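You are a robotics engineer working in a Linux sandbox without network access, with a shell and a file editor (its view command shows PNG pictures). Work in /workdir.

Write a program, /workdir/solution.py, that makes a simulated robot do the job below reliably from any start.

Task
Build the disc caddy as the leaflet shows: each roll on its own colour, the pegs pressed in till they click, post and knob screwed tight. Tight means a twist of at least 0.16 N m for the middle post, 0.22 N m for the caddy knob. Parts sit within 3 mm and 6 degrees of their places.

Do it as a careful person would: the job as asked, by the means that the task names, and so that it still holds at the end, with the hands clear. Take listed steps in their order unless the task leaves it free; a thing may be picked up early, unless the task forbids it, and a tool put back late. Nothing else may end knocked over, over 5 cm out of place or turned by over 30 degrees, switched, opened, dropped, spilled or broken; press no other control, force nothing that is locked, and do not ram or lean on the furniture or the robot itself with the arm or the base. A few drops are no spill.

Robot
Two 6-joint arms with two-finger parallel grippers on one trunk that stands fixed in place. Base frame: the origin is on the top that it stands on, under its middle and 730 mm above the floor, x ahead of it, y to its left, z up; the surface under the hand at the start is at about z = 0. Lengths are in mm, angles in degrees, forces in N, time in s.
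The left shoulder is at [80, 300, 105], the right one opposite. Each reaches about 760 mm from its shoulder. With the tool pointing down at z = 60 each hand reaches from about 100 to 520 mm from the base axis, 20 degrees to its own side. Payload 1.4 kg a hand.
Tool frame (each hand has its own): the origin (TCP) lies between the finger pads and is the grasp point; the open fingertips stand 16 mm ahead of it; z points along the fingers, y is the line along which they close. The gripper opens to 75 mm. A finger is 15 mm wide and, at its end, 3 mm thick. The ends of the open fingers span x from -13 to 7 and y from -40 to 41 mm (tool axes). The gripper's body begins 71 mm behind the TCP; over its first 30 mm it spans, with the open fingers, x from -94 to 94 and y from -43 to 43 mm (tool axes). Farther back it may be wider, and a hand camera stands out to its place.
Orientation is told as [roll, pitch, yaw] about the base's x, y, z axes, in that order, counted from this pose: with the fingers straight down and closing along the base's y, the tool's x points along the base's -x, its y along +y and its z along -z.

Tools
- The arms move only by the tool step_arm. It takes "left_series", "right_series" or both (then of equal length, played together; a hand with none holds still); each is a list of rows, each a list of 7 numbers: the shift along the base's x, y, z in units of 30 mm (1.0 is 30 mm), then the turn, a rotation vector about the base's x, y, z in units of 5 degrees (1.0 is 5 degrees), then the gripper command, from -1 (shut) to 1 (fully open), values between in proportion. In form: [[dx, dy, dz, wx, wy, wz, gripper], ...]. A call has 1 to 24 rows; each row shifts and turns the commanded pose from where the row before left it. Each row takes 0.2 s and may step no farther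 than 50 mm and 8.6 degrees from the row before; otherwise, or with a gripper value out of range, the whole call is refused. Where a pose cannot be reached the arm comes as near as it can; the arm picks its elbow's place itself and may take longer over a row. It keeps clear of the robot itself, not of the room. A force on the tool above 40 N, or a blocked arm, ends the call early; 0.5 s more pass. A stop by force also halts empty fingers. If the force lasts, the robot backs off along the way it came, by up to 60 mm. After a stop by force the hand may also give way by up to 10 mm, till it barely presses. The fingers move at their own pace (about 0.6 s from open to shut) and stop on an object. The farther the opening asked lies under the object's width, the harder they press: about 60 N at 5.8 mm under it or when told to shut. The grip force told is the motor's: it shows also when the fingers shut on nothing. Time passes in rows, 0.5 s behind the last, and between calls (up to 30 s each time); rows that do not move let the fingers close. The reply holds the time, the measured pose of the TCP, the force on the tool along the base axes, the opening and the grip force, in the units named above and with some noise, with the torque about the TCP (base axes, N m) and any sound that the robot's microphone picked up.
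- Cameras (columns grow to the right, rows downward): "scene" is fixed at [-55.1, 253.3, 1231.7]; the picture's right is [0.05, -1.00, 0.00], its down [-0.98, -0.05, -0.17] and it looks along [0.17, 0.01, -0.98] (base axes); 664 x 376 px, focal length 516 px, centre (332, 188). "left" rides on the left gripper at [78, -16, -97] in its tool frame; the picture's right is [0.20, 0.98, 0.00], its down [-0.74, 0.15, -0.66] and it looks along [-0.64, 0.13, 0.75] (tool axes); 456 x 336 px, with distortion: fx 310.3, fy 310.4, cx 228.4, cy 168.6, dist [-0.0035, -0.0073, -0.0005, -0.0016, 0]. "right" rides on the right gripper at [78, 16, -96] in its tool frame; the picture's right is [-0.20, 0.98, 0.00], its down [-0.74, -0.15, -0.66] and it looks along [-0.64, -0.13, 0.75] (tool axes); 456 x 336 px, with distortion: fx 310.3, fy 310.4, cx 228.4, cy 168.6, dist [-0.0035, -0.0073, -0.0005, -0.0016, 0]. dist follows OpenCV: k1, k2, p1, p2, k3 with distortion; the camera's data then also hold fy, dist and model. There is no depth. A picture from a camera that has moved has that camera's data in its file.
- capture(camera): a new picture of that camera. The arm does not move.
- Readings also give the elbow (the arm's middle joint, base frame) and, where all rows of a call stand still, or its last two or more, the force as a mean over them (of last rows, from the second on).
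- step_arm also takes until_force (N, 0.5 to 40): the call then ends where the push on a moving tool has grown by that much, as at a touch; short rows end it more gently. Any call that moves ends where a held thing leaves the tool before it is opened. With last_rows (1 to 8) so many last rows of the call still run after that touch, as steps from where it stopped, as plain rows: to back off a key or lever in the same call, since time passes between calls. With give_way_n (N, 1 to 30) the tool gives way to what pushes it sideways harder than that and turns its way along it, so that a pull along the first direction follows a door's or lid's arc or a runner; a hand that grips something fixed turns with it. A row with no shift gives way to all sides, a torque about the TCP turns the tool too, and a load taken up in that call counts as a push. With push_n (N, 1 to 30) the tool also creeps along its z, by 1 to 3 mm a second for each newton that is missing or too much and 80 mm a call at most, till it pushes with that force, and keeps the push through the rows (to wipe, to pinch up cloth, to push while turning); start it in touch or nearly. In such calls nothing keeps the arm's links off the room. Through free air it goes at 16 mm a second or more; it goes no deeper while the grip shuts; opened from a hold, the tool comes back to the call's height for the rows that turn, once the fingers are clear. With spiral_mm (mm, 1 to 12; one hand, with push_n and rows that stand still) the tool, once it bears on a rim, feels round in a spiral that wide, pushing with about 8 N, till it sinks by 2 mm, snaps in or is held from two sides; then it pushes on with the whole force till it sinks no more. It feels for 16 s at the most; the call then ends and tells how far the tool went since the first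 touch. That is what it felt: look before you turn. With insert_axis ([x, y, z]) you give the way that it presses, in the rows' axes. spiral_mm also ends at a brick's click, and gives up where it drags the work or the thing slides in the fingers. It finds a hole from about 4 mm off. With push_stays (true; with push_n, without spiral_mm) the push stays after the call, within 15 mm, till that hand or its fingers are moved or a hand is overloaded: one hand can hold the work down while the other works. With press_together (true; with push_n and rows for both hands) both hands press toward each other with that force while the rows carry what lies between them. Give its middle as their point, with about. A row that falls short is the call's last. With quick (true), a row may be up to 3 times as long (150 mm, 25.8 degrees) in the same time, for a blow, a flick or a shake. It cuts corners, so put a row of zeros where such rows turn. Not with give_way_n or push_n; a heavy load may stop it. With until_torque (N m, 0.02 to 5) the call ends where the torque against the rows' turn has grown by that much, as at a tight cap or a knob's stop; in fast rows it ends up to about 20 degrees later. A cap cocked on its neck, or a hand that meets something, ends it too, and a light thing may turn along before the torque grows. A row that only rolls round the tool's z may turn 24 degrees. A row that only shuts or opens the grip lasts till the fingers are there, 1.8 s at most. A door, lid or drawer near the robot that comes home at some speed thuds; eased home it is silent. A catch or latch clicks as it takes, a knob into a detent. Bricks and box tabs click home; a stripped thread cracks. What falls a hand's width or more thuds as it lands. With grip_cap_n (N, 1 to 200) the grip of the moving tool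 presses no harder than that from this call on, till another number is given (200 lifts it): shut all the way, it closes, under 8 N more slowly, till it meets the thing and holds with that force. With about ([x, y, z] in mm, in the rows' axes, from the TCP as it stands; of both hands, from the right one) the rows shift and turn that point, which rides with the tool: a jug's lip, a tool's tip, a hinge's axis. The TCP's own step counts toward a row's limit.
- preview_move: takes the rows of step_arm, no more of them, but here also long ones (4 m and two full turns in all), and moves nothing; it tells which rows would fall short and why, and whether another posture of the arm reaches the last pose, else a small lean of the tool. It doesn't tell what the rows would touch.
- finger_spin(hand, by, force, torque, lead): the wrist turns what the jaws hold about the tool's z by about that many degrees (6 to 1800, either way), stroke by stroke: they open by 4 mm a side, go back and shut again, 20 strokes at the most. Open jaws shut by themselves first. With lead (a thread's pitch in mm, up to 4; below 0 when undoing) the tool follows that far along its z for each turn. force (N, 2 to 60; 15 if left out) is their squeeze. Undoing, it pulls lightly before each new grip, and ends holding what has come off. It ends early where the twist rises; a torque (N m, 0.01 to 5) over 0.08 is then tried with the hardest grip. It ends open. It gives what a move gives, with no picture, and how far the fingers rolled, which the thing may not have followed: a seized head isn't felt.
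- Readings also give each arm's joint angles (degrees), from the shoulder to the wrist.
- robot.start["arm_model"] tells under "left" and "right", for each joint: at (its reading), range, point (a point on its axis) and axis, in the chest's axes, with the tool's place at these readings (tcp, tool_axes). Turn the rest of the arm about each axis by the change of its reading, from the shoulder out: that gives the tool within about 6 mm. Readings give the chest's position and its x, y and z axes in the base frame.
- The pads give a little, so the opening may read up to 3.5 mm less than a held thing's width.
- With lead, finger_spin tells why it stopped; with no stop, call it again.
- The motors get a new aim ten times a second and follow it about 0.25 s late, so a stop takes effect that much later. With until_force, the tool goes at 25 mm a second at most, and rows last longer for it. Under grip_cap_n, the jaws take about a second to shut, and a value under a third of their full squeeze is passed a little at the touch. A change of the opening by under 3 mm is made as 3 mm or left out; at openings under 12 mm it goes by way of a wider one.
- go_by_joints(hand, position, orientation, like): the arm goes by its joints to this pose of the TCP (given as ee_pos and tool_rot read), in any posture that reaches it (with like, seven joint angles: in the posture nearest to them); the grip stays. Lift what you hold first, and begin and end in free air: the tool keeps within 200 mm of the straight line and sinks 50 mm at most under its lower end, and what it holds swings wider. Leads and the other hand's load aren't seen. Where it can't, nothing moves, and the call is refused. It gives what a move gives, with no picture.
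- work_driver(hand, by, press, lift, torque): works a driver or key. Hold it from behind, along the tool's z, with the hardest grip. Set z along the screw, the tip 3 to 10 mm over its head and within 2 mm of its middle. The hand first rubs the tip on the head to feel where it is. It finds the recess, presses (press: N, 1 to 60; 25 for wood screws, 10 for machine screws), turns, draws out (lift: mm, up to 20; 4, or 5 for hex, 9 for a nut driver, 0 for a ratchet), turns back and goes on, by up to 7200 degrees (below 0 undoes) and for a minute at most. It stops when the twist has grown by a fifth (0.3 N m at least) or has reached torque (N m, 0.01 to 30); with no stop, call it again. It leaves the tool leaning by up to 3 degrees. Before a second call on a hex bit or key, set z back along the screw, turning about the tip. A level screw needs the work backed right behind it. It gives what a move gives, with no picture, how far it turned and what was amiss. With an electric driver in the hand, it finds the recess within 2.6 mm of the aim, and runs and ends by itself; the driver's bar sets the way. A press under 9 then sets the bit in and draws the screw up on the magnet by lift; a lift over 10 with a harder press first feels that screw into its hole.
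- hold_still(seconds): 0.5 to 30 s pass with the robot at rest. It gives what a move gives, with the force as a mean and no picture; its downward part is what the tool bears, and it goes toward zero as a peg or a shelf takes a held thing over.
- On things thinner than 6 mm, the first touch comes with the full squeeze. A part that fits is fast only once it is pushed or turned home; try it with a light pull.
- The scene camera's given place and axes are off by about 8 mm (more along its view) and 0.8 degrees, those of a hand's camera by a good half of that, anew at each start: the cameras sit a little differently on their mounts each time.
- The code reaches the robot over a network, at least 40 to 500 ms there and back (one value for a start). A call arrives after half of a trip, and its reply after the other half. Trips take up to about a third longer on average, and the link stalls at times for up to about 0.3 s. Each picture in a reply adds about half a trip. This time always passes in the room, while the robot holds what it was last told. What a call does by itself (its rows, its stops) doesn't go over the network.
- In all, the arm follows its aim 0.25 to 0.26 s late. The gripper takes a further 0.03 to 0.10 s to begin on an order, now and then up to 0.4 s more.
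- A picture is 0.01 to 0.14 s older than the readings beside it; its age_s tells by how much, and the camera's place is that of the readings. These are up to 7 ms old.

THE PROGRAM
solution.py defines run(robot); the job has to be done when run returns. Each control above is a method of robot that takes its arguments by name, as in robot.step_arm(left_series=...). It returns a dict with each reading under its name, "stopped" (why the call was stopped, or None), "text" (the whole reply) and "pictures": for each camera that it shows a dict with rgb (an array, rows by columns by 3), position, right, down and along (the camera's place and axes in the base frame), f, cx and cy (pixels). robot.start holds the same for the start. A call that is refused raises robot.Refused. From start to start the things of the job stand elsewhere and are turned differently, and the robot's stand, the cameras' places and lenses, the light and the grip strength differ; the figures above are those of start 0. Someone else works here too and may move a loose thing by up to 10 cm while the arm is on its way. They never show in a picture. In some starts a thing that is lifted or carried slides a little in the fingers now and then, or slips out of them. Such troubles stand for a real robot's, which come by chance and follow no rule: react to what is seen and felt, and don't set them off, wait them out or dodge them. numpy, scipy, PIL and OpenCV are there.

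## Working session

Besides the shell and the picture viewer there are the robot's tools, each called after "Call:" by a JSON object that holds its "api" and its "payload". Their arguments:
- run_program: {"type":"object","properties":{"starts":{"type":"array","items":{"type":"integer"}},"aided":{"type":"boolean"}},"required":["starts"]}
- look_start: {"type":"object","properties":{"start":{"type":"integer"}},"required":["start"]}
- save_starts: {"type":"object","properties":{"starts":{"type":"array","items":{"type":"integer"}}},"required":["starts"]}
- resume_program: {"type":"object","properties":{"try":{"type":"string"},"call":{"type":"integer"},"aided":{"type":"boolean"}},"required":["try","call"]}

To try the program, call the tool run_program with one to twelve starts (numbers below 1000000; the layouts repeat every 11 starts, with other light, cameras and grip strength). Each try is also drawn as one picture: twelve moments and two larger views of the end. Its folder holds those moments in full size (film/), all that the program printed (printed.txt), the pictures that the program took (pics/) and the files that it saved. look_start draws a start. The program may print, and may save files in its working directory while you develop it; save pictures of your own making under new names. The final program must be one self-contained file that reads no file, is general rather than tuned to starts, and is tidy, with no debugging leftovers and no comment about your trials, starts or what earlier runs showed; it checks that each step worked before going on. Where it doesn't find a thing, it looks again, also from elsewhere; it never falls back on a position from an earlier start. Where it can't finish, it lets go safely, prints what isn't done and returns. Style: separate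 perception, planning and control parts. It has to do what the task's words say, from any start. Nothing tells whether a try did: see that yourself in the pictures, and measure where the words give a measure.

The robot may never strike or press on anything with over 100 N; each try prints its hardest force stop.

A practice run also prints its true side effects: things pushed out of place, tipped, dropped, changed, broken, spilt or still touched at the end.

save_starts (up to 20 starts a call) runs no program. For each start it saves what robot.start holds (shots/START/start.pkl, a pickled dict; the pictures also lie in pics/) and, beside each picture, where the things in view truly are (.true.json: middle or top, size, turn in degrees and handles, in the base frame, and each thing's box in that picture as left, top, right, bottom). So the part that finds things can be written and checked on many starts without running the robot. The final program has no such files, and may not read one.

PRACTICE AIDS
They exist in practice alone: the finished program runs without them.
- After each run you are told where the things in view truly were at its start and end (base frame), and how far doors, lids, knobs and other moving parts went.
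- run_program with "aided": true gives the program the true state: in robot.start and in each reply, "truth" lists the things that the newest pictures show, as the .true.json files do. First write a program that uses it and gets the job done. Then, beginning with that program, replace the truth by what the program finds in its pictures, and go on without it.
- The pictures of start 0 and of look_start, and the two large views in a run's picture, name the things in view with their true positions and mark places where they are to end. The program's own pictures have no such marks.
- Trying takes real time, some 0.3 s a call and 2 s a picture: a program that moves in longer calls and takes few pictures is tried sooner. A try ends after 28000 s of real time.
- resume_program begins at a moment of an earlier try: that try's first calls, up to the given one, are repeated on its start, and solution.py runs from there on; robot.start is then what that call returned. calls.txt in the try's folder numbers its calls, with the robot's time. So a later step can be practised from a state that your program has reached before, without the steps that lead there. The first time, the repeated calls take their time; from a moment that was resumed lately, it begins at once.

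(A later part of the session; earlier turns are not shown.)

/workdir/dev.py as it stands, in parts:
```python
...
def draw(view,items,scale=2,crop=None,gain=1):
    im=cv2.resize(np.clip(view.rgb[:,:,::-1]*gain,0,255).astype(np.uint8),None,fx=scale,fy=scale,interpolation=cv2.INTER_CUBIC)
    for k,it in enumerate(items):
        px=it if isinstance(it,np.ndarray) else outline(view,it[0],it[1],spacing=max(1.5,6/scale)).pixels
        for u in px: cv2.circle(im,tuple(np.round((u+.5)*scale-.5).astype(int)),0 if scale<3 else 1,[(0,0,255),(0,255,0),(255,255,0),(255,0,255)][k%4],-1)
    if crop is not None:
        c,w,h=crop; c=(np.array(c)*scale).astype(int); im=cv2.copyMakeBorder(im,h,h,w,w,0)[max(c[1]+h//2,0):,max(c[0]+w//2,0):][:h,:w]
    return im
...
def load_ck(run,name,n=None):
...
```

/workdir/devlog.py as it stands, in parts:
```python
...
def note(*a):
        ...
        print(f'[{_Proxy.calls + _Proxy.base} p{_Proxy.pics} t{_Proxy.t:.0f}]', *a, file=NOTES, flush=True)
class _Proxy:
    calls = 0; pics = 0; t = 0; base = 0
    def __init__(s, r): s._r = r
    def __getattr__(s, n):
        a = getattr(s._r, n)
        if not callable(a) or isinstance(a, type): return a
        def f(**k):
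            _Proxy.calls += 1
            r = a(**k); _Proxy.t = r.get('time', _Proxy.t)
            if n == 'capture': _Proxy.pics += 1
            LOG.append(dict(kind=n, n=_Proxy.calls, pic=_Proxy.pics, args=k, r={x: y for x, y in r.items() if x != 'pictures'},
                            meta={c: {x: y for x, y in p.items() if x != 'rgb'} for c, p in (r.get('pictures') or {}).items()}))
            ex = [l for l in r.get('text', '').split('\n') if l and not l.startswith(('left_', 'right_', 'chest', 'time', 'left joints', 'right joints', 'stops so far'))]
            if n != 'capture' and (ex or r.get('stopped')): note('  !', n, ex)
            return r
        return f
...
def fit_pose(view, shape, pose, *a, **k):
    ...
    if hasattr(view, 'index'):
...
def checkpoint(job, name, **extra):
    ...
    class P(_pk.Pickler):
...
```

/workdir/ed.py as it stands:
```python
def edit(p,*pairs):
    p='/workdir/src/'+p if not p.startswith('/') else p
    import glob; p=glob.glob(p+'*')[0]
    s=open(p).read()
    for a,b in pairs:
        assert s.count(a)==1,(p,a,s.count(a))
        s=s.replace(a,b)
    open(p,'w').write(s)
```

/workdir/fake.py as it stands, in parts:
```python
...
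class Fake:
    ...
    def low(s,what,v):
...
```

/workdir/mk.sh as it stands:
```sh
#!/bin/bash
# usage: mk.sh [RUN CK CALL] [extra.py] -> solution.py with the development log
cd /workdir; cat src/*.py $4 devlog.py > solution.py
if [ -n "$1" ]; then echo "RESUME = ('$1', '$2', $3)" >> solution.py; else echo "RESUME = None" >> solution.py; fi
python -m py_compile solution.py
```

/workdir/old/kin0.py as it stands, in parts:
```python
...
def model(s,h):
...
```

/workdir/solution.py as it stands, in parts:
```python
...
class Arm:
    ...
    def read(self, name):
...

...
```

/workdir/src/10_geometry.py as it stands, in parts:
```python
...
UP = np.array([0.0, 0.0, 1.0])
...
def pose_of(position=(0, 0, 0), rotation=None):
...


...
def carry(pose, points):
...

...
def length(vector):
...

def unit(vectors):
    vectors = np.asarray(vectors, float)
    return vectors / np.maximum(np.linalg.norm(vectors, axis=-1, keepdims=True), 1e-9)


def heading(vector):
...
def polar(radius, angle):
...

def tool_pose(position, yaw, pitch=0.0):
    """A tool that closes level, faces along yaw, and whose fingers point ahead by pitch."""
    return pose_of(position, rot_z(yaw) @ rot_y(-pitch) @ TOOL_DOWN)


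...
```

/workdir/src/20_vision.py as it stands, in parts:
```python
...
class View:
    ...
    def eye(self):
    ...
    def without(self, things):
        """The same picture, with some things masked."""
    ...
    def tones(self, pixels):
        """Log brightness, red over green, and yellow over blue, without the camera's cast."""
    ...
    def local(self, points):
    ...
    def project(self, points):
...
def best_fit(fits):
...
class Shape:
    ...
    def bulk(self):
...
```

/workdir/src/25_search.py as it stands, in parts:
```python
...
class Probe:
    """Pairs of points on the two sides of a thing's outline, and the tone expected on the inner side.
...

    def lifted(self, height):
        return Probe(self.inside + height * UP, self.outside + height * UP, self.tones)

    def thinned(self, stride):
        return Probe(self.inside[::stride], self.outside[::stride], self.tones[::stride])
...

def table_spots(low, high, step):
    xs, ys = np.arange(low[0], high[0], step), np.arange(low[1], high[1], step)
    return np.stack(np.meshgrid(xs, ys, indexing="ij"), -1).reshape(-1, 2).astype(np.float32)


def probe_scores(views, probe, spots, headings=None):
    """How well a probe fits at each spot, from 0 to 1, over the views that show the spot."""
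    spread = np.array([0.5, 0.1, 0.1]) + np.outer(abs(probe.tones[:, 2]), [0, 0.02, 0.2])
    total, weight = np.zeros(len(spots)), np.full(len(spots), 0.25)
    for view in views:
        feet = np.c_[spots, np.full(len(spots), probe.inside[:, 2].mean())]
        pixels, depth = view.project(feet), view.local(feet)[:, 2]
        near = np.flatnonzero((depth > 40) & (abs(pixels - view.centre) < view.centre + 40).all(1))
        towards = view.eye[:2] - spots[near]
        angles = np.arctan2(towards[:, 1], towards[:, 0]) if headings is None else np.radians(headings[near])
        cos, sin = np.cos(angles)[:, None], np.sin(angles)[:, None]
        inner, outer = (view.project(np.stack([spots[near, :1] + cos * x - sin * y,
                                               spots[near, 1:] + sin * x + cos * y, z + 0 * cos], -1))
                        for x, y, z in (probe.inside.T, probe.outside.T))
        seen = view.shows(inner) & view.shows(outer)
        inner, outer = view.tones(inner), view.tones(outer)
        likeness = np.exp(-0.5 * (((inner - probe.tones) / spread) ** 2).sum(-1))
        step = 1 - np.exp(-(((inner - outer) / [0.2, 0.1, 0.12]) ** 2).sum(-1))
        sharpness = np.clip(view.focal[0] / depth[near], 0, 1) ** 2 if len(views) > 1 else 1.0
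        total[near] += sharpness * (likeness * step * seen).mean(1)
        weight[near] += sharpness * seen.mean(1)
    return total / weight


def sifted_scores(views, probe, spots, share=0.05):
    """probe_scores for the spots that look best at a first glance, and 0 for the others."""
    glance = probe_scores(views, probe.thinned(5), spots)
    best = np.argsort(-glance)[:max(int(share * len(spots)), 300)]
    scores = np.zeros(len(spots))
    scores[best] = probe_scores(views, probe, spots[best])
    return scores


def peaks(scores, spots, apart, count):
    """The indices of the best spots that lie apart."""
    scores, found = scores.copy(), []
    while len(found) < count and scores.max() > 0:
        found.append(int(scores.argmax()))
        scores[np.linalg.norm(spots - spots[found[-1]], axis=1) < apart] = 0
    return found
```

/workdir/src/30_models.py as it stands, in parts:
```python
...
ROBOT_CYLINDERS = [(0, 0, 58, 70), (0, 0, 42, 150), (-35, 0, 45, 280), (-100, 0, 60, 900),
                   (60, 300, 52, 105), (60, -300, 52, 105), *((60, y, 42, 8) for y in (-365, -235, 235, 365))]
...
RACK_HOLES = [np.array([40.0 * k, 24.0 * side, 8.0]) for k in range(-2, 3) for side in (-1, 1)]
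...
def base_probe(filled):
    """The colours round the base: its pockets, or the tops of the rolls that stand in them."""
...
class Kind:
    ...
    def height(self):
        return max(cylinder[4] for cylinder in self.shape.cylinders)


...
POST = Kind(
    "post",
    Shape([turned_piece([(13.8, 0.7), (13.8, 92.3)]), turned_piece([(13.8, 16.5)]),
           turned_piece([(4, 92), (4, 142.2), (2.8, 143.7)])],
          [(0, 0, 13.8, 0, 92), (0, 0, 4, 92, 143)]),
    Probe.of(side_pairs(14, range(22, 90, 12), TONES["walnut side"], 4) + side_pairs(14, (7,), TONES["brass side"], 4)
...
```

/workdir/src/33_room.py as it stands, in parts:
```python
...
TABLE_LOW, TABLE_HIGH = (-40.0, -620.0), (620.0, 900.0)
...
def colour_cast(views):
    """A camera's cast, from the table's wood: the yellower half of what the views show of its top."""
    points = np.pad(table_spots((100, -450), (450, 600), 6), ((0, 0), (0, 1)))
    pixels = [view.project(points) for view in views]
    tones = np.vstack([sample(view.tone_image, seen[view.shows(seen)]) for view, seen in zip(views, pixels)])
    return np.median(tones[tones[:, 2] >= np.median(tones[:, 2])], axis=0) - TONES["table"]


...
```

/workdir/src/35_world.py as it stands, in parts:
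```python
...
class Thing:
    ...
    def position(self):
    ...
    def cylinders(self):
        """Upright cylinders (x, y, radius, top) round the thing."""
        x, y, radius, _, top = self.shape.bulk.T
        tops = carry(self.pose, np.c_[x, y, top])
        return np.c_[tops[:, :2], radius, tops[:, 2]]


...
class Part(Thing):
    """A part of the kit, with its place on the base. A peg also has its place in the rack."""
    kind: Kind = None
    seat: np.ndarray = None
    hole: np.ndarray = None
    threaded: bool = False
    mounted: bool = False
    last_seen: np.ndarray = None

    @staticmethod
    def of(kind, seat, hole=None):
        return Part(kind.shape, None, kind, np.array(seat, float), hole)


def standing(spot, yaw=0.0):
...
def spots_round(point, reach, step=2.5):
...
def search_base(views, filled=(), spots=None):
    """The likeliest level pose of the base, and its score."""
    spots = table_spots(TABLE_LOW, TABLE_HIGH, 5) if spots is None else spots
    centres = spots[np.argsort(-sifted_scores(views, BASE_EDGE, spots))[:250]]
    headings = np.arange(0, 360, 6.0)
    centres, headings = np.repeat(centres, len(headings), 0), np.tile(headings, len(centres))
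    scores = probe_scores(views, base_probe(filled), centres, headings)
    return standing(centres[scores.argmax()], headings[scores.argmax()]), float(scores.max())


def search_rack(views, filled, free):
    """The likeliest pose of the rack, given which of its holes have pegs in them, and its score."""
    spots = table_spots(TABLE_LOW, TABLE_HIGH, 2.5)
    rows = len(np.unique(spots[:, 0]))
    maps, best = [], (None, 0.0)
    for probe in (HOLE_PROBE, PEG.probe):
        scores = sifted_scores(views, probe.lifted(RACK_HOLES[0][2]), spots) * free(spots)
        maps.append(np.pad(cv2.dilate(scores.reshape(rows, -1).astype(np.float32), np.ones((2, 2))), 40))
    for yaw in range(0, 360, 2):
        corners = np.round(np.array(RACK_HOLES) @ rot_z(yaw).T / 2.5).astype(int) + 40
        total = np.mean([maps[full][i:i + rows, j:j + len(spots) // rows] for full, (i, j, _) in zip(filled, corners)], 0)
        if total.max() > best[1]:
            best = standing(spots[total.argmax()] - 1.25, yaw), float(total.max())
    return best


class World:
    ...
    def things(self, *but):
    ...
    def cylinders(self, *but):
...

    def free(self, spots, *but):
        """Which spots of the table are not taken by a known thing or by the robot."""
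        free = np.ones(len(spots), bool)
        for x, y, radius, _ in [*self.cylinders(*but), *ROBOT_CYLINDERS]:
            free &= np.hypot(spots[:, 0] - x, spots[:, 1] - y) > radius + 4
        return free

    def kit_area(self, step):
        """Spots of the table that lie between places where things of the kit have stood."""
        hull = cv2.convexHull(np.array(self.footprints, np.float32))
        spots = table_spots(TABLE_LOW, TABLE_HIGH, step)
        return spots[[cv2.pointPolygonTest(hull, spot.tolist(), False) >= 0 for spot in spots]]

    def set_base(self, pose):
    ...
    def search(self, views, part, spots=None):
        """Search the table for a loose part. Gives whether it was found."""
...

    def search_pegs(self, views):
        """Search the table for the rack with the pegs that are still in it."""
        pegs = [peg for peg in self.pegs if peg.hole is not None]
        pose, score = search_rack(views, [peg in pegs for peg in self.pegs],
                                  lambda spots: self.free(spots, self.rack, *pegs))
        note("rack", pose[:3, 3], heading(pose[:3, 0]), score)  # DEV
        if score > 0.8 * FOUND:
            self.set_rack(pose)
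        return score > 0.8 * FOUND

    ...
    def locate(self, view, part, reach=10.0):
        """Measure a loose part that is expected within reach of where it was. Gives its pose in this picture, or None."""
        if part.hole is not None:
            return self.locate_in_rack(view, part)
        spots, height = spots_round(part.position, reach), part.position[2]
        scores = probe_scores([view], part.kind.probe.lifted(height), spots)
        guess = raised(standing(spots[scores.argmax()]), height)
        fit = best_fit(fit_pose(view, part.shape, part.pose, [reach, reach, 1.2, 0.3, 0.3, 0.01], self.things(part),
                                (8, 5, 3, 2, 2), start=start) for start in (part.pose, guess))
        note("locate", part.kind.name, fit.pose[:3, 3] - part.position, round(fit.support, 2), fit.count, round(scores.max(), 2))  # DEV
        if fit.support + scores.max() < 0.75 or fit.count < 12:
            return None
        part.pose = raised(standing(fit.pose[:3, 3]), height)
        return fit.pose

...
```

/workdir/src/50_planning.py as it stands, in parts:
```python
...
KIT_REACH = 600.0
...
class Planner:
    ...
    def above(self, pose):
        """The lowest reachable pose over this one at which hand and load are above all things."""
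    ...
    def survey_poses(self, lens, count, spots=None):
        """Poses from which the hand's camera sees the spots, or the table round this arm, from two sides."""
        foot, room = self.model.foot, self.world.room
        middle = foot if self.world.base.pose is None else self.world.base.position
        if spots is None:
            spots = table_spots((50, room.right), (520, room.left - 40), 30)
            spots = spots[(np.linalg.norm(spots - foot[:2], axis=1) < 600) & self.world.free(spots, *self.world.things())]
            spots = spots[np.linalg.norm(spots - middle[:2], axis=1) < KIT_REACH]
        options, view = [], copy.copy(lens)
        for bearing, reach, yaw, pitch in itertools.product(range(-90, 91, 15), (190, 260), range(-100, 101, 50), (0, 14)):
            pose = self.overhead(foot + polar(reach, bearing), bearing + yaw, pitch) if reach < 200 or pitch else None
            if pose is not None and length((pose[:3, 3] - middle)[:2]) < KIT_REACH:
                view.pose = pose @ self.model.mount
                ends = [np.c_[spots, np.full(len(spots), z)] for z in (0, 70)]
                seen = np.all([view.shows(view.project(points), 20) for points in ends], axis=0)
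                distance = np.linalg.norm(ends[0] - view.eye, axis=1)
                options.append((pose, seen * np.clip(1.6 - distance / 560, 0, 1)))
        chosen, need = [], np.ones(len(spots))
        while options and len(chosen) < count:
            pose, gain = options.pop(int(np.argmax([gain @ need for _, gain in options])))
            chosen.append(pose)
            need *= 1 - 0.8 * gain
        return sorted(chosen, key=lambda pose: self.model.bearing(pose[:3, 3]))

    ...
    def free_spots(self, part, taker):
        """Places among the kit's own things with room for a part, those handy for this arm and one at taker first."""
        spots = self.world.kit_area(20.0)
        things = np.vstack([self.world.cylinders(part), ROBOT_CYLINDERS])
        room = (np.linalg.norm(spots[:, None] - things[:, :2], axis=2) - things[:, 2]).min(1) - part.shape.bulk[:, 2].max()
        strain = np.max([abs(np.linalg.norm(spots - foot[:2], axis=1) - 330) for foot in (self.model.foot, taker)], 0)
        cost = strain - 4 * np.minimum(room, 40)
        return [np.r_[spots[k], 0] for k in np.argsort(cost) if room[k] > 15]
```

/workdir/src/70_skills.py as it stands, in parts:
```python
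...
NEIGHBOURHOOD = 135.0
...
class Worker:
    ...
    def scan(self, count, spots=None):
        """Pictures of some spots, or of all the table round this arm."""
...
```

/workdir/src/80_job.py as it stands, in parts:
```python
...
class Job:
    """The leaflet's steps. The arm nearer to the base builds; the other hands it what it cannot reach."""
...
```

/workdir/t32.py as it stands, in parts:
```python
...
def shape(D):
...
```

View /workdir/tmp/a.png

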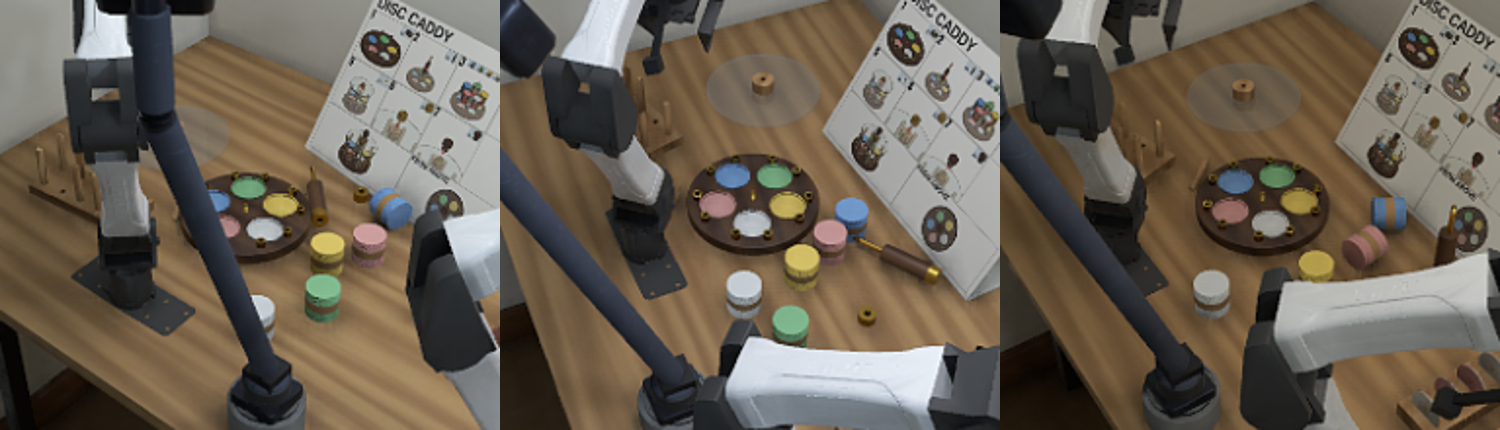

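```bash
cd /workdir && python - <<'P'
from ed import edit
edit('10',
('''def tool_pose(position''','''def frames_along(axes, fronts):
    """Rotations whose z lies along axes and whose x points as nearly as it can along fronts."""
    across = unit(np.cross(axes, fronts))
    return np.stack([np.cross(across, axes), across, np.broadcast_to(axes, across.shape)], -1)


def tool_pose(position'''))
edit('25',
('''    def lifted(self, height):
        return Probe(self.inside + height * UP, self.outside + height * UP, self.tones)

''',''),
('''def table_spots(low, high, step):
    xs, ys = np.arange(low[0], high[0], step), np.arange(low[1], high[1], step)
    return np.stack(np.meshgrid(xs, ys, indexing="ij"), -1).reshape(-1, 2).astype(np.float32)
''','''def table_spots(low, high, step):
    xs, ys = np.arange(low[0], high[0], step), np.arange(low[1], high[1], step)
    return np.stack(np.meshgrid(xs, ys, [0.0], indexing="ij"), -1).reshape(-1, 3)
'''),
('''def probe_scores(views, probe, spots, headings=None):
    """How well a probe fits at each spot, from 0 to 1, over the views that show the spot."""''','''def probe_scores(views, probe, spots, axis=UP, fronts=None):
    """How well a probe fits at each spot with its z along axis, from 0 to 1, over the views that show the spot."""'''),
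('''    for view in views:
        feet = np.c_[spots, np.full(len(spots), probe.inside[:, 2].mean())]
        pixels, depth = view.project(feet), view.local(feet)[:, 2]
''','''    middles = spots + probe.inside[:, 2].mean() * axis
    for view in views:
        pixels, depth = view.project(middles), view.local(middles)[:, 2]
'''),
('''        towards = view.eye[:2] - spots[near]
        angles = np.arctan2(towards[:, 1], towards[:, 0]) if headings is None else np.radians(headings[near])
        cos, sin = np.cos(angles)[:, None], np.sin(angles)[:, None]
        inner, outer = (view.project(np.stack([spots[near, :1] + cos * x - sin * y,
                                               spots[near, 1:] + sin * x + cos * y, z + 0 * cos], -1))
                        for x, y, z in (probe.inside.T, probe.outside.T))
''','''        frames = frames_along(axis, view.eye - spots[near] if fronts is None else fronts[near]).swapaxes(1, 2)
        inner, outer = (view.project(spots[near, None] + points @ frames) for points in (probe.inside, probe.outside))
'''),
('def sifted_scores(views, probe, spots, share=0.05):','def sifted_scores(views, probe, spots, axis=UP):'),
('probe.thinned(5), spots)','probe.thinned(5), spots, axis)'),
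('max(int(share * len(spots)), 300)','max(len(spots) // 20, 300)'),
('probe_scores(views, probe, spots[best])','probe_scores(views, probe, spots[best], axis)'),
)
s=open('src/25_search.py').read(); i=s.index('def peaks(')
open('devpeaks.txt','w').write(s[i:]); open('src/25_search.py','w').write(s[:i])
d=open('devlog.py').read(); open('devlog.py','w').write(d.replace('class _Proxy:',s[i:].rstrip()+'\nclass _Proxy:',1))
d=open('dev.py').read(); open('dev.py','w').write(d+s[i:].rstrip()+'\n')
edit('33',('np.pad(table_spots((100, -450), (450, 600), 6), ((0, 0), (0, 1)))','table_spots((100, -450), (450, 600), 6)'))
edit('35',
('''    headings = np.arange(0, 360, 6.0)
    centres, headings = np.repeat(centres, len(headings), 0), np.tile(headings, len(centres))
    scores = probe_scores(views, base_probe(filled), centres, headings)
    return standing(centres[scores.argmax()], headings[scores.argmax()]), float(scores.max())
''','''    fronts = [polar(1, angle) for angle in range(0, 360, 6)]
    centres, fronts = np.repeat(centres, len(fronts), 0), np.tile(fronts, (len(centres), 1))
    scores = probe_scores(views, base_probe(filled), centres, fronts=fronts)
    return standing(centres[scores.argmax()], heading(fronts[scores.argmax()])), float(scores.max())
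'''),
('probe.lifted(RACK_HOLES[0][2]), spots)','probe, spots + RACK_HOLES[0][2] * UP)'),
('''    def kit_area(self, step):
        """Spots of the table that lie between places where things of the kit have stood."""
        hull = cv2.convexHull(np.array(self.footprints, np.float32))
        spots = table_spots(TABLE_LOW, TABLE_HIGH, step)
        return spots[[cv2.pointPolygonTest(hull, spot.tolist(), False) >= 0 for spot in spots]]
''','''    def kit_area(self, step, margin=0.0):
        """Spots of the table that lie between places where things of the kit have stood, or within margin of those."""
        hull = cv2.convexHull(np.array(self.footprints, np.float32))
        spots = table_spots(TABLE_LOW, TABLE_HIGH, step)
        return spots[[cv2.pointPolygonTest(hull, spot[:2].tolist(), True) >= -margin for spot in spots]]
'''),
('''        spots, height = spots_round(part.position, reach), part.position[2]
        scores = probe_scores([view], part.kind.probe.lifted(height), spots)
''','''        spots, height = spots_round(part.position, reach), part.position[2]
        scores = probe_scores([view], part.kind.probe, spots + height * UP)
'''),
)
edit('50',
('''            spots = spots[(np.linalg.norm(spots - foot[:2], axis=1) < 600) & self.world.free(spots, *self.world.things())]
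            spots = spots[np.linalg.norm(spots - middle[:2], axis=1) < KIT_REACH]
''','''            spots = spots[self.world.free(spots, *self.world.things())]
            spots = spots[np.maximum(spans(spots, foot), spans(spots, middle)) < KIT_REACH]
'''),
('ends = [np.c_[spots, np.full(len(spots), z)] for z in (0, 70)]','ends = [spots, spots + 70 * UP]'),
('distance = np.linalg.norm(ends[0] - view.eye, axis=1)','distance = np.linalg.norm(spots - view.eye, axis=1)'),
('''        room = (np.linalg.norm(spots[:, None] - things[:, :2], axis=2) - things[:, 2]).min(1) - part.shape.bulk[:, 2].max()
        strain = np.max([abs(np.linalg.norm(spots - foot[:2], axis=1) - 330) for foot in (self.model.foot, taker)], 0)
''','''        room = (spans(spots[:, None], things) - things[:, 2]).min(1) - part.kind.radius
        strain = np.max([abs(spans(spots, foot) - 330) for foot in (self.model.foot, taker)], 0)
'''),
('[np.r_[spots[k], 0] for k in','[spots[k] for k in'),
)
edit('10',('''def unit(vectors):''','''def spans(points, others):
    """Distances as seen from above."""
    return np.hypot(points[..., 0] - others[..., 0], points[..., 1] - others[..., 1])


def unit(vectors):'''))
edit('30',('''        return max(cylinder[4] for cylinder in self.shape.cylinders)
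''','''        return self.shape.bulk[:, 4].max()

    @property
    def radius(self):
        return self.shape.bulk[:, 2].max()
'''))
edit('35',
('''        free = np.ones(len(spots), bool)
        for x, y, radius, _ in [*self.cylinders(*but), *ROBOT_CYLINDERS]:
            free &= np.hypot(spots[:, 0] - x, spots[:, 1] - y) > radius + 4
        return free
''','''        return self.ground(spots, 4, *but) == 0
'''),
('''    def free(self, spots, *but):''','''    def ground(self, spots, margin, *but):
        """The height of the known things and of the robot within margin of each spot of the table."""
        heights = np.zeros(len(spots))
        for cylinder in np.vstack([self.cylinders(*but), ROBOT_CYLINDERS]):
            heights = np.maximum(heights, cylinder[3] * (spans(spots, cylinder) < cylinder[2] + margin))
        return heights

    def free(self, spots, *but):'''),
('''        x, y, radius, _, top = self.shape.bulk.T
        tops = carry(self.pose, np.c_[x, y, top])
        return np.c_[tops[:, :2], radius, tops[:, 2]]
''','''        lean = length(self.pose[:2, 2])
        slices = np.array([(x, y, z, radius) for x, y, radius, bottom, top in self.shape.bulk
                           for z in np.linspace(top, bottom, round(lean * (top - bottom) / 8) + 1)])
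        centres = carry(self.pose, slices[:, :3])
        return np.c_[centres[:, :2], slices[:, 3], centres[:, 2] + lean * slices[:, 3]]
'''),
('''    threaded: bool = False
''','''    fallen: bool = False
    threaded: bool = False
'''),
('''    def search_pegs(self, views):''','''    def search_fallen(self, views, part):
        """Search for a part that lies on its side or stands on something. Gives whether it was found."""
        kind, spots, guesses = part.kind, self.kit_area(max(part.kind.radius / 4, 3), 80), []
        spots += np.outer(self.ground(spots, 0), UP)
        for axis in [UP] + [polar(1, angle) for angle in np.arange(0, 360, 600 / kind.height)]:
            feet = spots + (1 - axis[2]) * (kind.radius * UP - kind.height / 3 * axis)
            scores = sifted_scores(views, kind.probe, feet, axis)
            guesses.append((scores.max(), pose_of(feet[scores.argmax()], frames_along(axis, (1, 1, 1)))))
        guesses.sort(key=lambda guess: -guess[0])
        trials = [[self.fit_fallen(view, part, pose, 8) for view in views] for _, pose in guesses[:10]]
        for (score, pose), fits in zip(guesses, trials): note("fallen", round(score, 2), pose[:3, 3], pose[:3, 2], [(round(f.support, 2), f.count) for f in fits if f.count > 30])  # DEV
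        fits = max(trials, key=lambda fits: sum(fit.count * fit.support ** 3 for fit in fits))
        if sum(fit.support > 0.7 and fit.count > 30 for fit in fits) < 2:
            return False
        part.pose, part.fallen = best_fit(fits).pose, True
        return True

    def fit_fallen(self, view, part, pose, reach):
        middle = pose_of(carry(pose, part.kind.height / 3 * UP))
        return fit_pose(view, part.shape, pose, [reach, reach, 3, 4, 4, 6], self.things(part), (10, 8, 5, 3, 2, 2), middle)

    def search_pegs(self, views):'''),
)
P
cat > f_look.py <<'P'
def _build(job):
    w = job.builder
    views = w.scan(10)
    for c in ((380, 120, 0), (260, 380, 0)): views += w.scan(3, spots_round(np.array(c), NEIGHBOURHOOD, 30))
    checkpoint(job, 'looked', views=[(v.rgb.astype(np.uint8), v.pose, v.hidden, v.cast) for v in views])
Job.build = _build
P
python fake.py 0 2>&1 | tail -3; ./mk.sh 049_start3 dropped 148 f_look.py
```

```text
0 t 908 calls 442 pv 74 cpu 35 {'joint': (1.6, 'pink roll', 90), 'hand': (7.9, 'collar', 388), 'load': (8.1, 'peg', 342)}
```

Call:
{"api": "resume_program", "payload": {"try": "049_start3", "call": 148}}

```text
start 3: the program ran to its end; ended at 291 s after 39 calls; force stops 0; side effects: none; picture: runs/050_start3/film.png
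truly, at the start (base frame, mm): caddy base middle [297.0, 276.0, 18.0], turned -91.0 degrees; disc roll middle [321.0, 17.0, 24.0], turned 86.0 degrees; disc roll middle [115.0, 109.0, 24.0], turned 126.0 degrees; disc roll middle [290.0, 112.0, 24.0], turned 83.0 degrees; disc roll middle [209.0, 62.0, 24.0], turned 102.0 degrees; disc roll middle [372.0, 121.0, 24.0], turned 73.0 degrees; caddy lid middle [401.0, 532.0, 13.0], turned 95.0 degrees; brass collar middle [393.0, 35.0, 8.0], turned 101.0 degrees; guide peg middle [146.0, 588.0, 48.0], turned 95.0 degrees; guide peg middle [149.0, 548.0, 48.0], turned 95.0 degrees; guide peg middle [153.0, 508.0, 48.0], turned 95.0 degrees; guide peg middle [156.0, 468.0, 48.0], turned 95.0 degrees; guide peg middle [160.0, 429.0, 48.0], turned 95.0 degrees; guide peg middle [194.0, 592.0, 48.0], turned 95.0 degrees; guide peg middle [197.0, 552.0, 48.0], turned 95.0 degrees; guide peg middle [201.0, 512.0, 48.0], turned 95.0 degrees
truly, at the end (base frame, mm): caddy base middle [297.0, 276.0, 18.0], turned -91.0 degrees; disc roll middle [348.0, 75.0, 24.0], turned 84.0 degrees; disc roll middle [115.0, 109.0, 24.0], turned 126.0 degrees; disc roll middle [290.0, 112.0, 24.0], turned 83.0 degrees; disc roll middle [209.0, 62.0, 24.0], turned 102.0 degrees; disc roll middle [447.0, 98.0, 25.0], turned -20.0 degrees; caddy lid middle [401.0, 532.0, 13.0], turned 95.0 degrees; brass collar middle [465.0, 167.0, 8.0], turned -74.0 degrees; guide peg middle [146.0, 588.0, 48.0], turned 95.0 degrees; guide peg middle [255.0, 385.0, 6.0], turned -53.0 degrees; guide peg middle [153.0, 508.0, 48.0], turned 95.0 degrees; guide peg middle [156.0, 468.0, 48.0], turned 95.0 degrees; guide peg middle [160.0, 429.0, 48.0],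 turned 95.0 degrees; guide peg middle [194.0, 592.0, 48.0], turned 95.0 degrees; guide peg middle [197.0, 552.0, 48.0], turned 95.0 degrees; guide peg middle [201.0, 512.0, 48.0], turned 95.0 degrees
Not done: post, green roll, blue roll, pink roll, white roll, yellow roll, peg, peg, peg, peg, peg, peg, peg, peg, peg, peg, lid, collar, knob
```

```bash
cd /workdir && cat > t83.py <<'P'
exec(open('/workdir/dev.py').read())
import time
run=sys.argv[1]
job,ex=load_ck(run,'looked'); W=job.world; lens=job.builder.arm.lens; views=[]
for rgb,pose,hidden,cast in ex['views']:
    v=copy.copy(lens); v.__dict__.pop('tone_image',None); v.rgb=rgb.astype(np.float32); v.pose,v.hidden,v.cast=pose,hidden,cast; views.append(v)
ims=[]; quiet=len(sys.argv)>2
_n=note
def note(*a):
    if a[0]=='fallen':
        if not quiet or len(seen)<2: _n(*a[1:])
        seen.append(1)
    else: _n(*a)
for part in W.parts:
    if part.pose is None and not part.mounted:
        t=time.time(); seen=[]; vs=[v.without(W.things(part,W.lid)) for v in views]
        W.search(vs,part); part.pose=None
        ok=W.search_fallen(vs,part); print('==',part.kind.name,ok,round(time.time()-t))
        if ok:
            print('   middle',carry(part.pose,part.kind.height/2*UP),'axis',part.pose[:3,2])
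            fits=[W.fit_fallen(v,part,part.pose,8) for v in views]; k=max(range(len(views)),key=lambda k:fits[k].count*fits[k].support)
            ims.append(draw(views[k],[(part.shape,fits[k].pose)],2,(views[k].project(carry(fits[k].pose,part.kind.height/2*UP)),400,400),1.3))
        part.pose=None
cv2.imwrite(f'tmp/f_{run}.png',np.hstack(ims))
P
python t83.py 050_start3 q | cut -c1-230; ./mk.sh 049_start6 dropped 165 f_look.py
```

```text
search blue roll [(428.0, 92.0, 0.0, 0.34), (438.0, 128.0, 0.0, 0.19)]
0.34 [428.75  92.5    0.  ] [0. 0. 1.] [(0.61, 43), (0.53, 55), (0.59, 54), (0.65, 60), (0.58, 76), (0.59, 77)]
0.29 [443.34 120.86  25.  ] [-0.13 -0.99  0.  ] [(0.61, 35), (0.73, 65), (0.88, 73), (0.96, 108), (0.74, 84)]
== blue roll True 7
   middle [434.4   91.3   25.48] axis [ 0.34  0.94 -0.02]
search pink roll [(338.0, 68.0, 0.0, 0.69), (300.0, 82.0, 0.0, 0.21)]
0.68 [335.   67.5   0. ] [0. 0. 1.] [(0.97, 86), (1.0, 81), (0.91, 181), (0.95, 178), (0.94, 90), (0.93, 124), (0.98, 46)]
0.32 [309.81  26.51  25.  ] [0.79 0.61 0.  ] [(0.47, 45), (0.56, 40), (0.36, 57), (0.46, 70), (0.47, 44), (0.45, 64)]
== pink roll True 7
   middle [334.35  67.03  26.16] axis [0.01 0.02 1.  ]
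search post [(272.0, -65.0, 0.0, 0.24), (455.0, 160.0, 0.0, 0.16)]
0.33 [227.69 246.25  40.8 ] [ 0.75 -0.66  0.  ] []
0.33 [214.82 223.87  40.8 ] [ 0.88 -0.48  0.  ] []
== post False 33
search collar [(452.0, 162.0, 0.0, 0.48), (360.0, 180.0, 0.0, 0.41)]
0.53 [352.74 187.1   12.6 ] [-0.99 -0.13  0.  ] []
0.48 [454.55 161.2    0.  ] [0. 0. 1.] [(0.89, 32)]
== collar False 5
search knob [(280.0, -72.0, 0.0, 0.55), (268.0, -468.0, 0.0, 0.34)]
0.54 [277.55 -71.9    0.  ] [0. 0. 1.] [(0.98, 47), (0.93, 39), (0.95, 39), (0.97, 58)]
0.46 [313.39  82.68  17.4 ] [-0.45  0.89  0.  ] []
== knob True 6
   middle [278.99 -71.34  18.53] axis [-0.04  0.04  1.  ]
search peg [(262.0, -42.0, 0.0, 0.41), (200.0, 392.0, 0.0, 0.37)]
0.65 [286.09 404.33   6.  ] [-0.87 -0.5   0.  ] []
0.58 [269.16 401.23   6.  ] [-0.79 -0.61  0.  ] []
== peg False 21
```

Call:
{"api": "resume_program", "payload": {"try": "049_start6", "call": 165}}

```text
start 6: the program ran to its end; ended at 313 s after 38 calls; force stops 0; side effects: none; picture: runs/051_start6/film.png
truly, at the start (base frame, mm): caddy base middle [248.0, 312.0, 18.0], turned -97.0 degrees; disc roll middle [270.0, 44.0, 24.0], turned 84.0 degrees; disc roll middle [156.0, 136.0, 24.0], turned 78.0 degrees; disc roll middle [254.0, 148.0, 24.0], turned 94.0 degrees; disc roll middle [190.0, 52.0, 24.0], turned 84.0 degrees; disc roll middle [374.0, 140.0, 24.0], turned 101.0 degrees; caddy lid middle [385.0, 576.0, 13.0], turned 86.0 degrees; brass collar middle [352.0, 52.0, 8.0], turned 107.0 degrees; guide peg middle [95.0, 658.0, 48.0], turned 104.0 degrees; guide peg middle [105.0, 619.0, 48.0], turned 104.0 degrees; guide peg middle [114.0, 581.0, 48.0], turned 104.0 degrees; guide peg middle [124.0, 542.0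, 48.0], turned 104.0 degrees; guide peg middle [134.0, 503.0, 48.0], turned 104.0 degrees; guide peg middle [141.0, 670.0, 48.0], turned 104.0 degrees; guide peg middle [151.0, 631.0, 48.0], turned 104.0 degrees; guide peg middle [161.0, 592.0, 48.0], turned 104.0 degrees
truly, at the end (base frame, mm): caddy base middle [248.0, 312.0, 18.0], turned -97.0 degrees; disc roll middle [315.0, 176.0, 24.0], turned 105.0 degrees; disc roll middle [156.0, 136.0, 24.0], turned 78.0 degrees; disc roll middle [254.0, 148.0, 24.0], turned 94.0 degrees; disc roll middle [190.0, 52.0, 24.0], turned 84.0 degrees; disc roll middle [367.0, 205.0, 24.0], turned 111.0 degrees; caddy lid middle [385.0, 576.0, 13.0], turned 86.0 degrees; brass collar middle [307.0, 39.0, 8.0], turned -34.0 degrees; guide peg middle [95.0, 658.0, 48.0], turned 104.0 degrees; guide peg middle [105.0, 619.0, 48.0], turned 104.0 degrees; guide peg middle [114.0, 581.0, 48.0], turned 104.0 degrees; guide peg middle [124.0, 542.0, 48.0], turned 104.0 degrees; guide peg middle [134.0, 503.0, 48.0], turned 104.0 degrees; guide peg middle [151.0, 631.0, 48.0], turned 104.0 degrees; guide peg middle [161.0, 592.0, 48.0], turned 104.0 degrees; guide peg middle [128.0, 367.0, 6.0], turned 141.0 degrees
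Not done: post, green roll, blue roll, pink roll, white roll, yellow roll, peg, peg, peg, peg, peg, peg, peg, peg, peg, peg, lid, collar, knob
```

```bash
cd /workdir && sed -i 's/ok=W.search_fallen(vs,part)/ok=W.search_fallen(views,part)/; s/W.search(vs,part); part.pose=None/W.search(vs,part); part.pose=None; W0=0/' t83.py && (python t83.py 050_start3 q > tmp/o1.txt 2>&1 & python t83.py 051_start6 q > tmp/o2.txt 2>&1; wait); cut -c1-200 tmp/o1.txt tmp/o2.txt; ./mk.sh 049_start10 dropped 159 f_look.py
```

```text
search blue roll [(428.0, 92.0, 0.0, 0.34), (438.0, 128.0, 0.0, 0.19)]
0.34 [428.75  92.5    0.  ] [0. 0. 1.] [(0.61, 43), (0.53, 55), (0.59, 54), (0.65, 60), (0.58, 76), (0.59, 77)]
0.29 [443.34 120.86  25.  ] [-0.13 -0.99  0.  ] [(0.61, 35), (0.73, 65), (0.88, 73), (0.96, 108), (0.74, 84)]
== blue roll True 9
   middle [437.03  93.34  26.42] axis [-0.35 -0.94  0.01]
search pink roll [(338.0, 68.0, 0.0, 0.69), (300.0, 82.0, 0.0, 0.21)]
0.58 [335.   67.5   0. ] [0. 0. 1.] [(0.94, 91), (0.95, 84), (0.91, 187), (0.94, 183), (0.92, 92), (0.94, 133), (0.98, 55)]
0.31 [309.81  26.51  25.  ] [0.79 0.61 0.  ] [(0.44, 43), (0.56, 42), (0.36, 57), (0.47, 71), (0.47, 44), (0.46, 66)]
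== pink roll True 10
   middle [334.4   66.98  26.11] axis [0.   0.02 1.  ]
search post [(272.0, -65.0, 0.0, 0.24), (455.0, 160.0, 0.0, 0.16)]
0.25 [433.36 247.03  13.8 ] [-0.74 -0.67  0.  ] [(0.59, 41), (0.68, 47), (0.73, 41), (0.66, 51), (0.64, 73), (0.59, 32), (0.75, 67)]
0.25 [432.17 244.37  13.8 ] [-0.79 -0.62  0.  ] [(0.63, 36), (0.58, 42), (0.67, 37), (0.58, 46), (0.63, 71), (0.61, 33), (0.81, 71)]
== post True 38
   middle [402.77 219.94  13.31] axis [0.76 0.65 0.01]
search collar [(452.0, 162.0, 0.0, 0.48), (360.0, 180.0, 0.0, 0.41)]
0.48 [454.55 161.2    0.  ] [0. 0. 1.] [(0.89, 32)]
0.29 [444.02 151.65  12.6 ] [0.79 0.61 0.  ] []
== collar False 6
search knob [(280.0, -72.0, 0.0, 0.55), (268.0, -468.0, 0.0, 0.34)]
0.54 [277.55 -71.9    0.  ] [0. 0. 1.] [(0.98, 47), (0.93, 39), (0.95, 39), (0.97, 58)]
0.44 [258.13 -62.16  17.4 ] [ 0.89 -0.45  0.  ] [(0.6, 32), (0.72, 34), (0.58, 38)]
== knob True 6
   middle [278.99 -71.34  18.53] axis [-0.04  0.04  1.  ]
search peg [(262.0, -42.0, 0.0, 0.41), (200.0, 392.0, 0.0, 0.37)]
0.56 [278.16 410.23   6.  ] [-0.79 -0.61  0.  ] [(0.76, 37)]
0.55 [197. 556.  17.] [0. 0. 1.] [(0.77, 34)]
== peg False 24
search blue roll [(368.0, 198.0, 0.0, 0.6), (325.0, 192.0, 0.0, 0.15)]
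0.56 [366.25 198.75   0.  ] [0. 0. 1.] [(0.78, 101), (0.72, 89), (0.96, 94), (0.64, 89), (0.68, 104), (0.97, 166), (0.93, 97), (0.86, 166)]
0.3 [345.5  185.74  25.  ] [0.91 0.42 0.  ] [(0.45, 54), (0.35, 37), (0.58, 50), (0.41, 51), (0.43, 56), (0.55, 76), (0.65, 71), (0.49, 76)]
== blue roll True 9
   middle [368.51 199.67  24.79] axis [-0.    0.02  1.  ]
search pink roll [(318.0, 170.0, 0.0, 0.75), (272.0, 178.0, 0.0, 0.21)]
0.59 [316.25 173.75   0.  ] [0. 0. 1.] [(0.96, 102), (0.95, 99), (0.96, 103), (0.92, 111), (0.87, 138), (0.95, 134), (1.0, 32), (1.0, 44)]
0.33 [190.55 239.02  52.  ] [0.04 1.   0.  ] [(0.31, 38), (0.34, 65), (0.48, 55), (0.35, 41), (0.41, 70)]
== pink roll True 10
   middle [316.76 171.1   24.58] axis [0.   0.02 1.  ]
search post [(170.0, -12.0, 0.0, 0.2), (378.0, 115.0, 0.0, 0.17)]
0.31 [369.93 146.37  13.8 ] [ 0.59 -0.81  0.  ] [(0.48, 35), (0.69, 53), (0.67, 31), (0.43, 43), (0.62, 49)]
0.31 [375.84 150.08  13.8 ] [ 0.47 -0.88  0.  ] [(0.53, 38), (0.68, 52), (0.58, 31), (0.68, 32), (0.41, 40), (0.51, 40)]
== post False 35
search collar [(308.0, 32.0, 0.0, 0.58), (440.0, 55.0, 0.0, 0.22)]
0.57 [309.65  32.05   0.  ] [0. 0. 1.] [(0.9, 38), (0.92, 35), (0.84, 32), (0.86, 36)]
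0.34 [291.72  32.05  12.6 ] [1. 0. 0.] []
== collar True 8
   middle [307.14  32.53   7.97] axis [ 0.01 -0.01  1.  ]
search knob [(175.0, -15.0, 0.0, 0.64), (405.0, 102.0, 0.0, 0.38)]
0.48 [173.15 -15.35   0.  ] [0. 0. 1.] [(0.89, 42), (0.98, 55), (0.95, 53)]
0.44 [377.57 132.08  17.4 ] [ 0.73 -0.69  0.  ] []
== knob True 8
   middle [177.   -16.58  18.66] axis [-0.02  0.02  1.  ]
search peg [(15.0, 205.0, 0.0, 0.41), (-10.0, 62.0, 0.0, 0.39)]
0.62 [109.1  557.76  23.  ] [ 0.26 -0.97  0.  ] [(0.83, 34), (0.63, 37), (0.65, 35)]
0.61 [164.16 386.23   6.  ] [-0.79 -0.61  0.  ] []
== peg False 22
```

```bash
cd /workdir && cat > t84.py <<'P'
exec(open('/workdir/dev.py').read())
def views_of(run):
    job,ex=load_ck(run,'looked'); lens=job.builder.arm.lens; views=[]
    for rgb,pose,hidden,cast in ex['views']:
        v=copy.copy(lens); v.__dict__.pop('tone_image',None); v.rgb=rgb.astype(np.float32); v.pose,v.hidden,v.cast=pose,hidden,cast; views.append(v)
    return job,views
if __name__=='__main__':
  rows=[]
  for run,mid,h in (('050_start3',(402,218,14),41),('051_start6',(399,112,14),123)):
    job,views=views_of(run); W=job.world; part=W.post; axis=polar(1,h); pose=pose_of(np.array(mid)-71.5*axis,frames_along(axis,(1,1,1)))
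    fits=[W.fit_fallen(v,part,pose,8) for v in views]; ks=sorted(range(len(views)),key=lambda k:-fits[k].count)[:4]
    print([(round(fits[k].support,2),fits[k].count) for k in ks])
    rows.append(np.hstack([draw(views[k],[(part.shape,fits[k].pose)],2,(views[k].project(carry(fits[k].pose,71*UP)),380,380),1.5) for k in ks]))
    for k in ks:
        v=views[k]; P=fits[k].pose; F=frames_along(P[:3,2],v.eye-P[:3,3]); pr=POST.probe
        t=v.tones(v.project(P[:3,3]+pr.inside@F.T)); print(k,'wal',t[:12].mean(0),t[:12].std(0),'brass',t[12:17].mean(0),'rod',t[-4:].mean(0),probe_scores([v],pr,P[None,:3,3],P[:3,2]))
  cv2.imwrite('tmp/a.png',np.vstack(rows))
P
python t84.py
```

```text
[(0.78, 91), (0.92, 81), (0.91, 60), (0.96, 52)]
12 wal [3.96 0.24 0.34] [0.57 0.08 0.17] brass [4.67 0.17 0.72] rod [4.52 0.19 0.81] [0.1]
14 wal [4.01 0.26 0.38] [0.29 0.02 0.05] brass [4.31 0.23 0.7 ] rod [4.36 0.24 0.91] [0.25]
10 wal [3.97 0.25 0.36] [0.21 0.01 0.03] brass [4.06 0.26 0.8 ] rod [4.24 0.23 0.73] [0.27]
2 wal [4.01 0.25 0.44] [0.26 0.02 0.2 ] brass [4.22 0.23 0.64] rod [4.22 0.25 0.79] [0.25]
[(0.86, 66), (0.58, 66), (0.56, 49), (0.54, 43)]
3 wal [3.97 0.28 0.4 ] [0.03 0.04 0.1 ] brass [4.3  0.25 0.89] rod [4.4  0.15 0.15] [0.3]
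11 wal [3.77 0.26 0.4 ] [0.35 0.05 0.15] brass [4.23 0.26 0.97] rod [3.72 0.28 0.63] [0.34]
12 wal [4.09 0.2  0.27] [0.28 0.03 0.05] brass [4.5  0.17 0.57] rod [ 4.92 -0.2  -0.27] [0.09]
0 wal [3.92 0.24 0.39] [0.4  0.05 0.14] brass [4.39 0.23 0.76] rod [4.37 0.26 0.4 ] [0.27]
```

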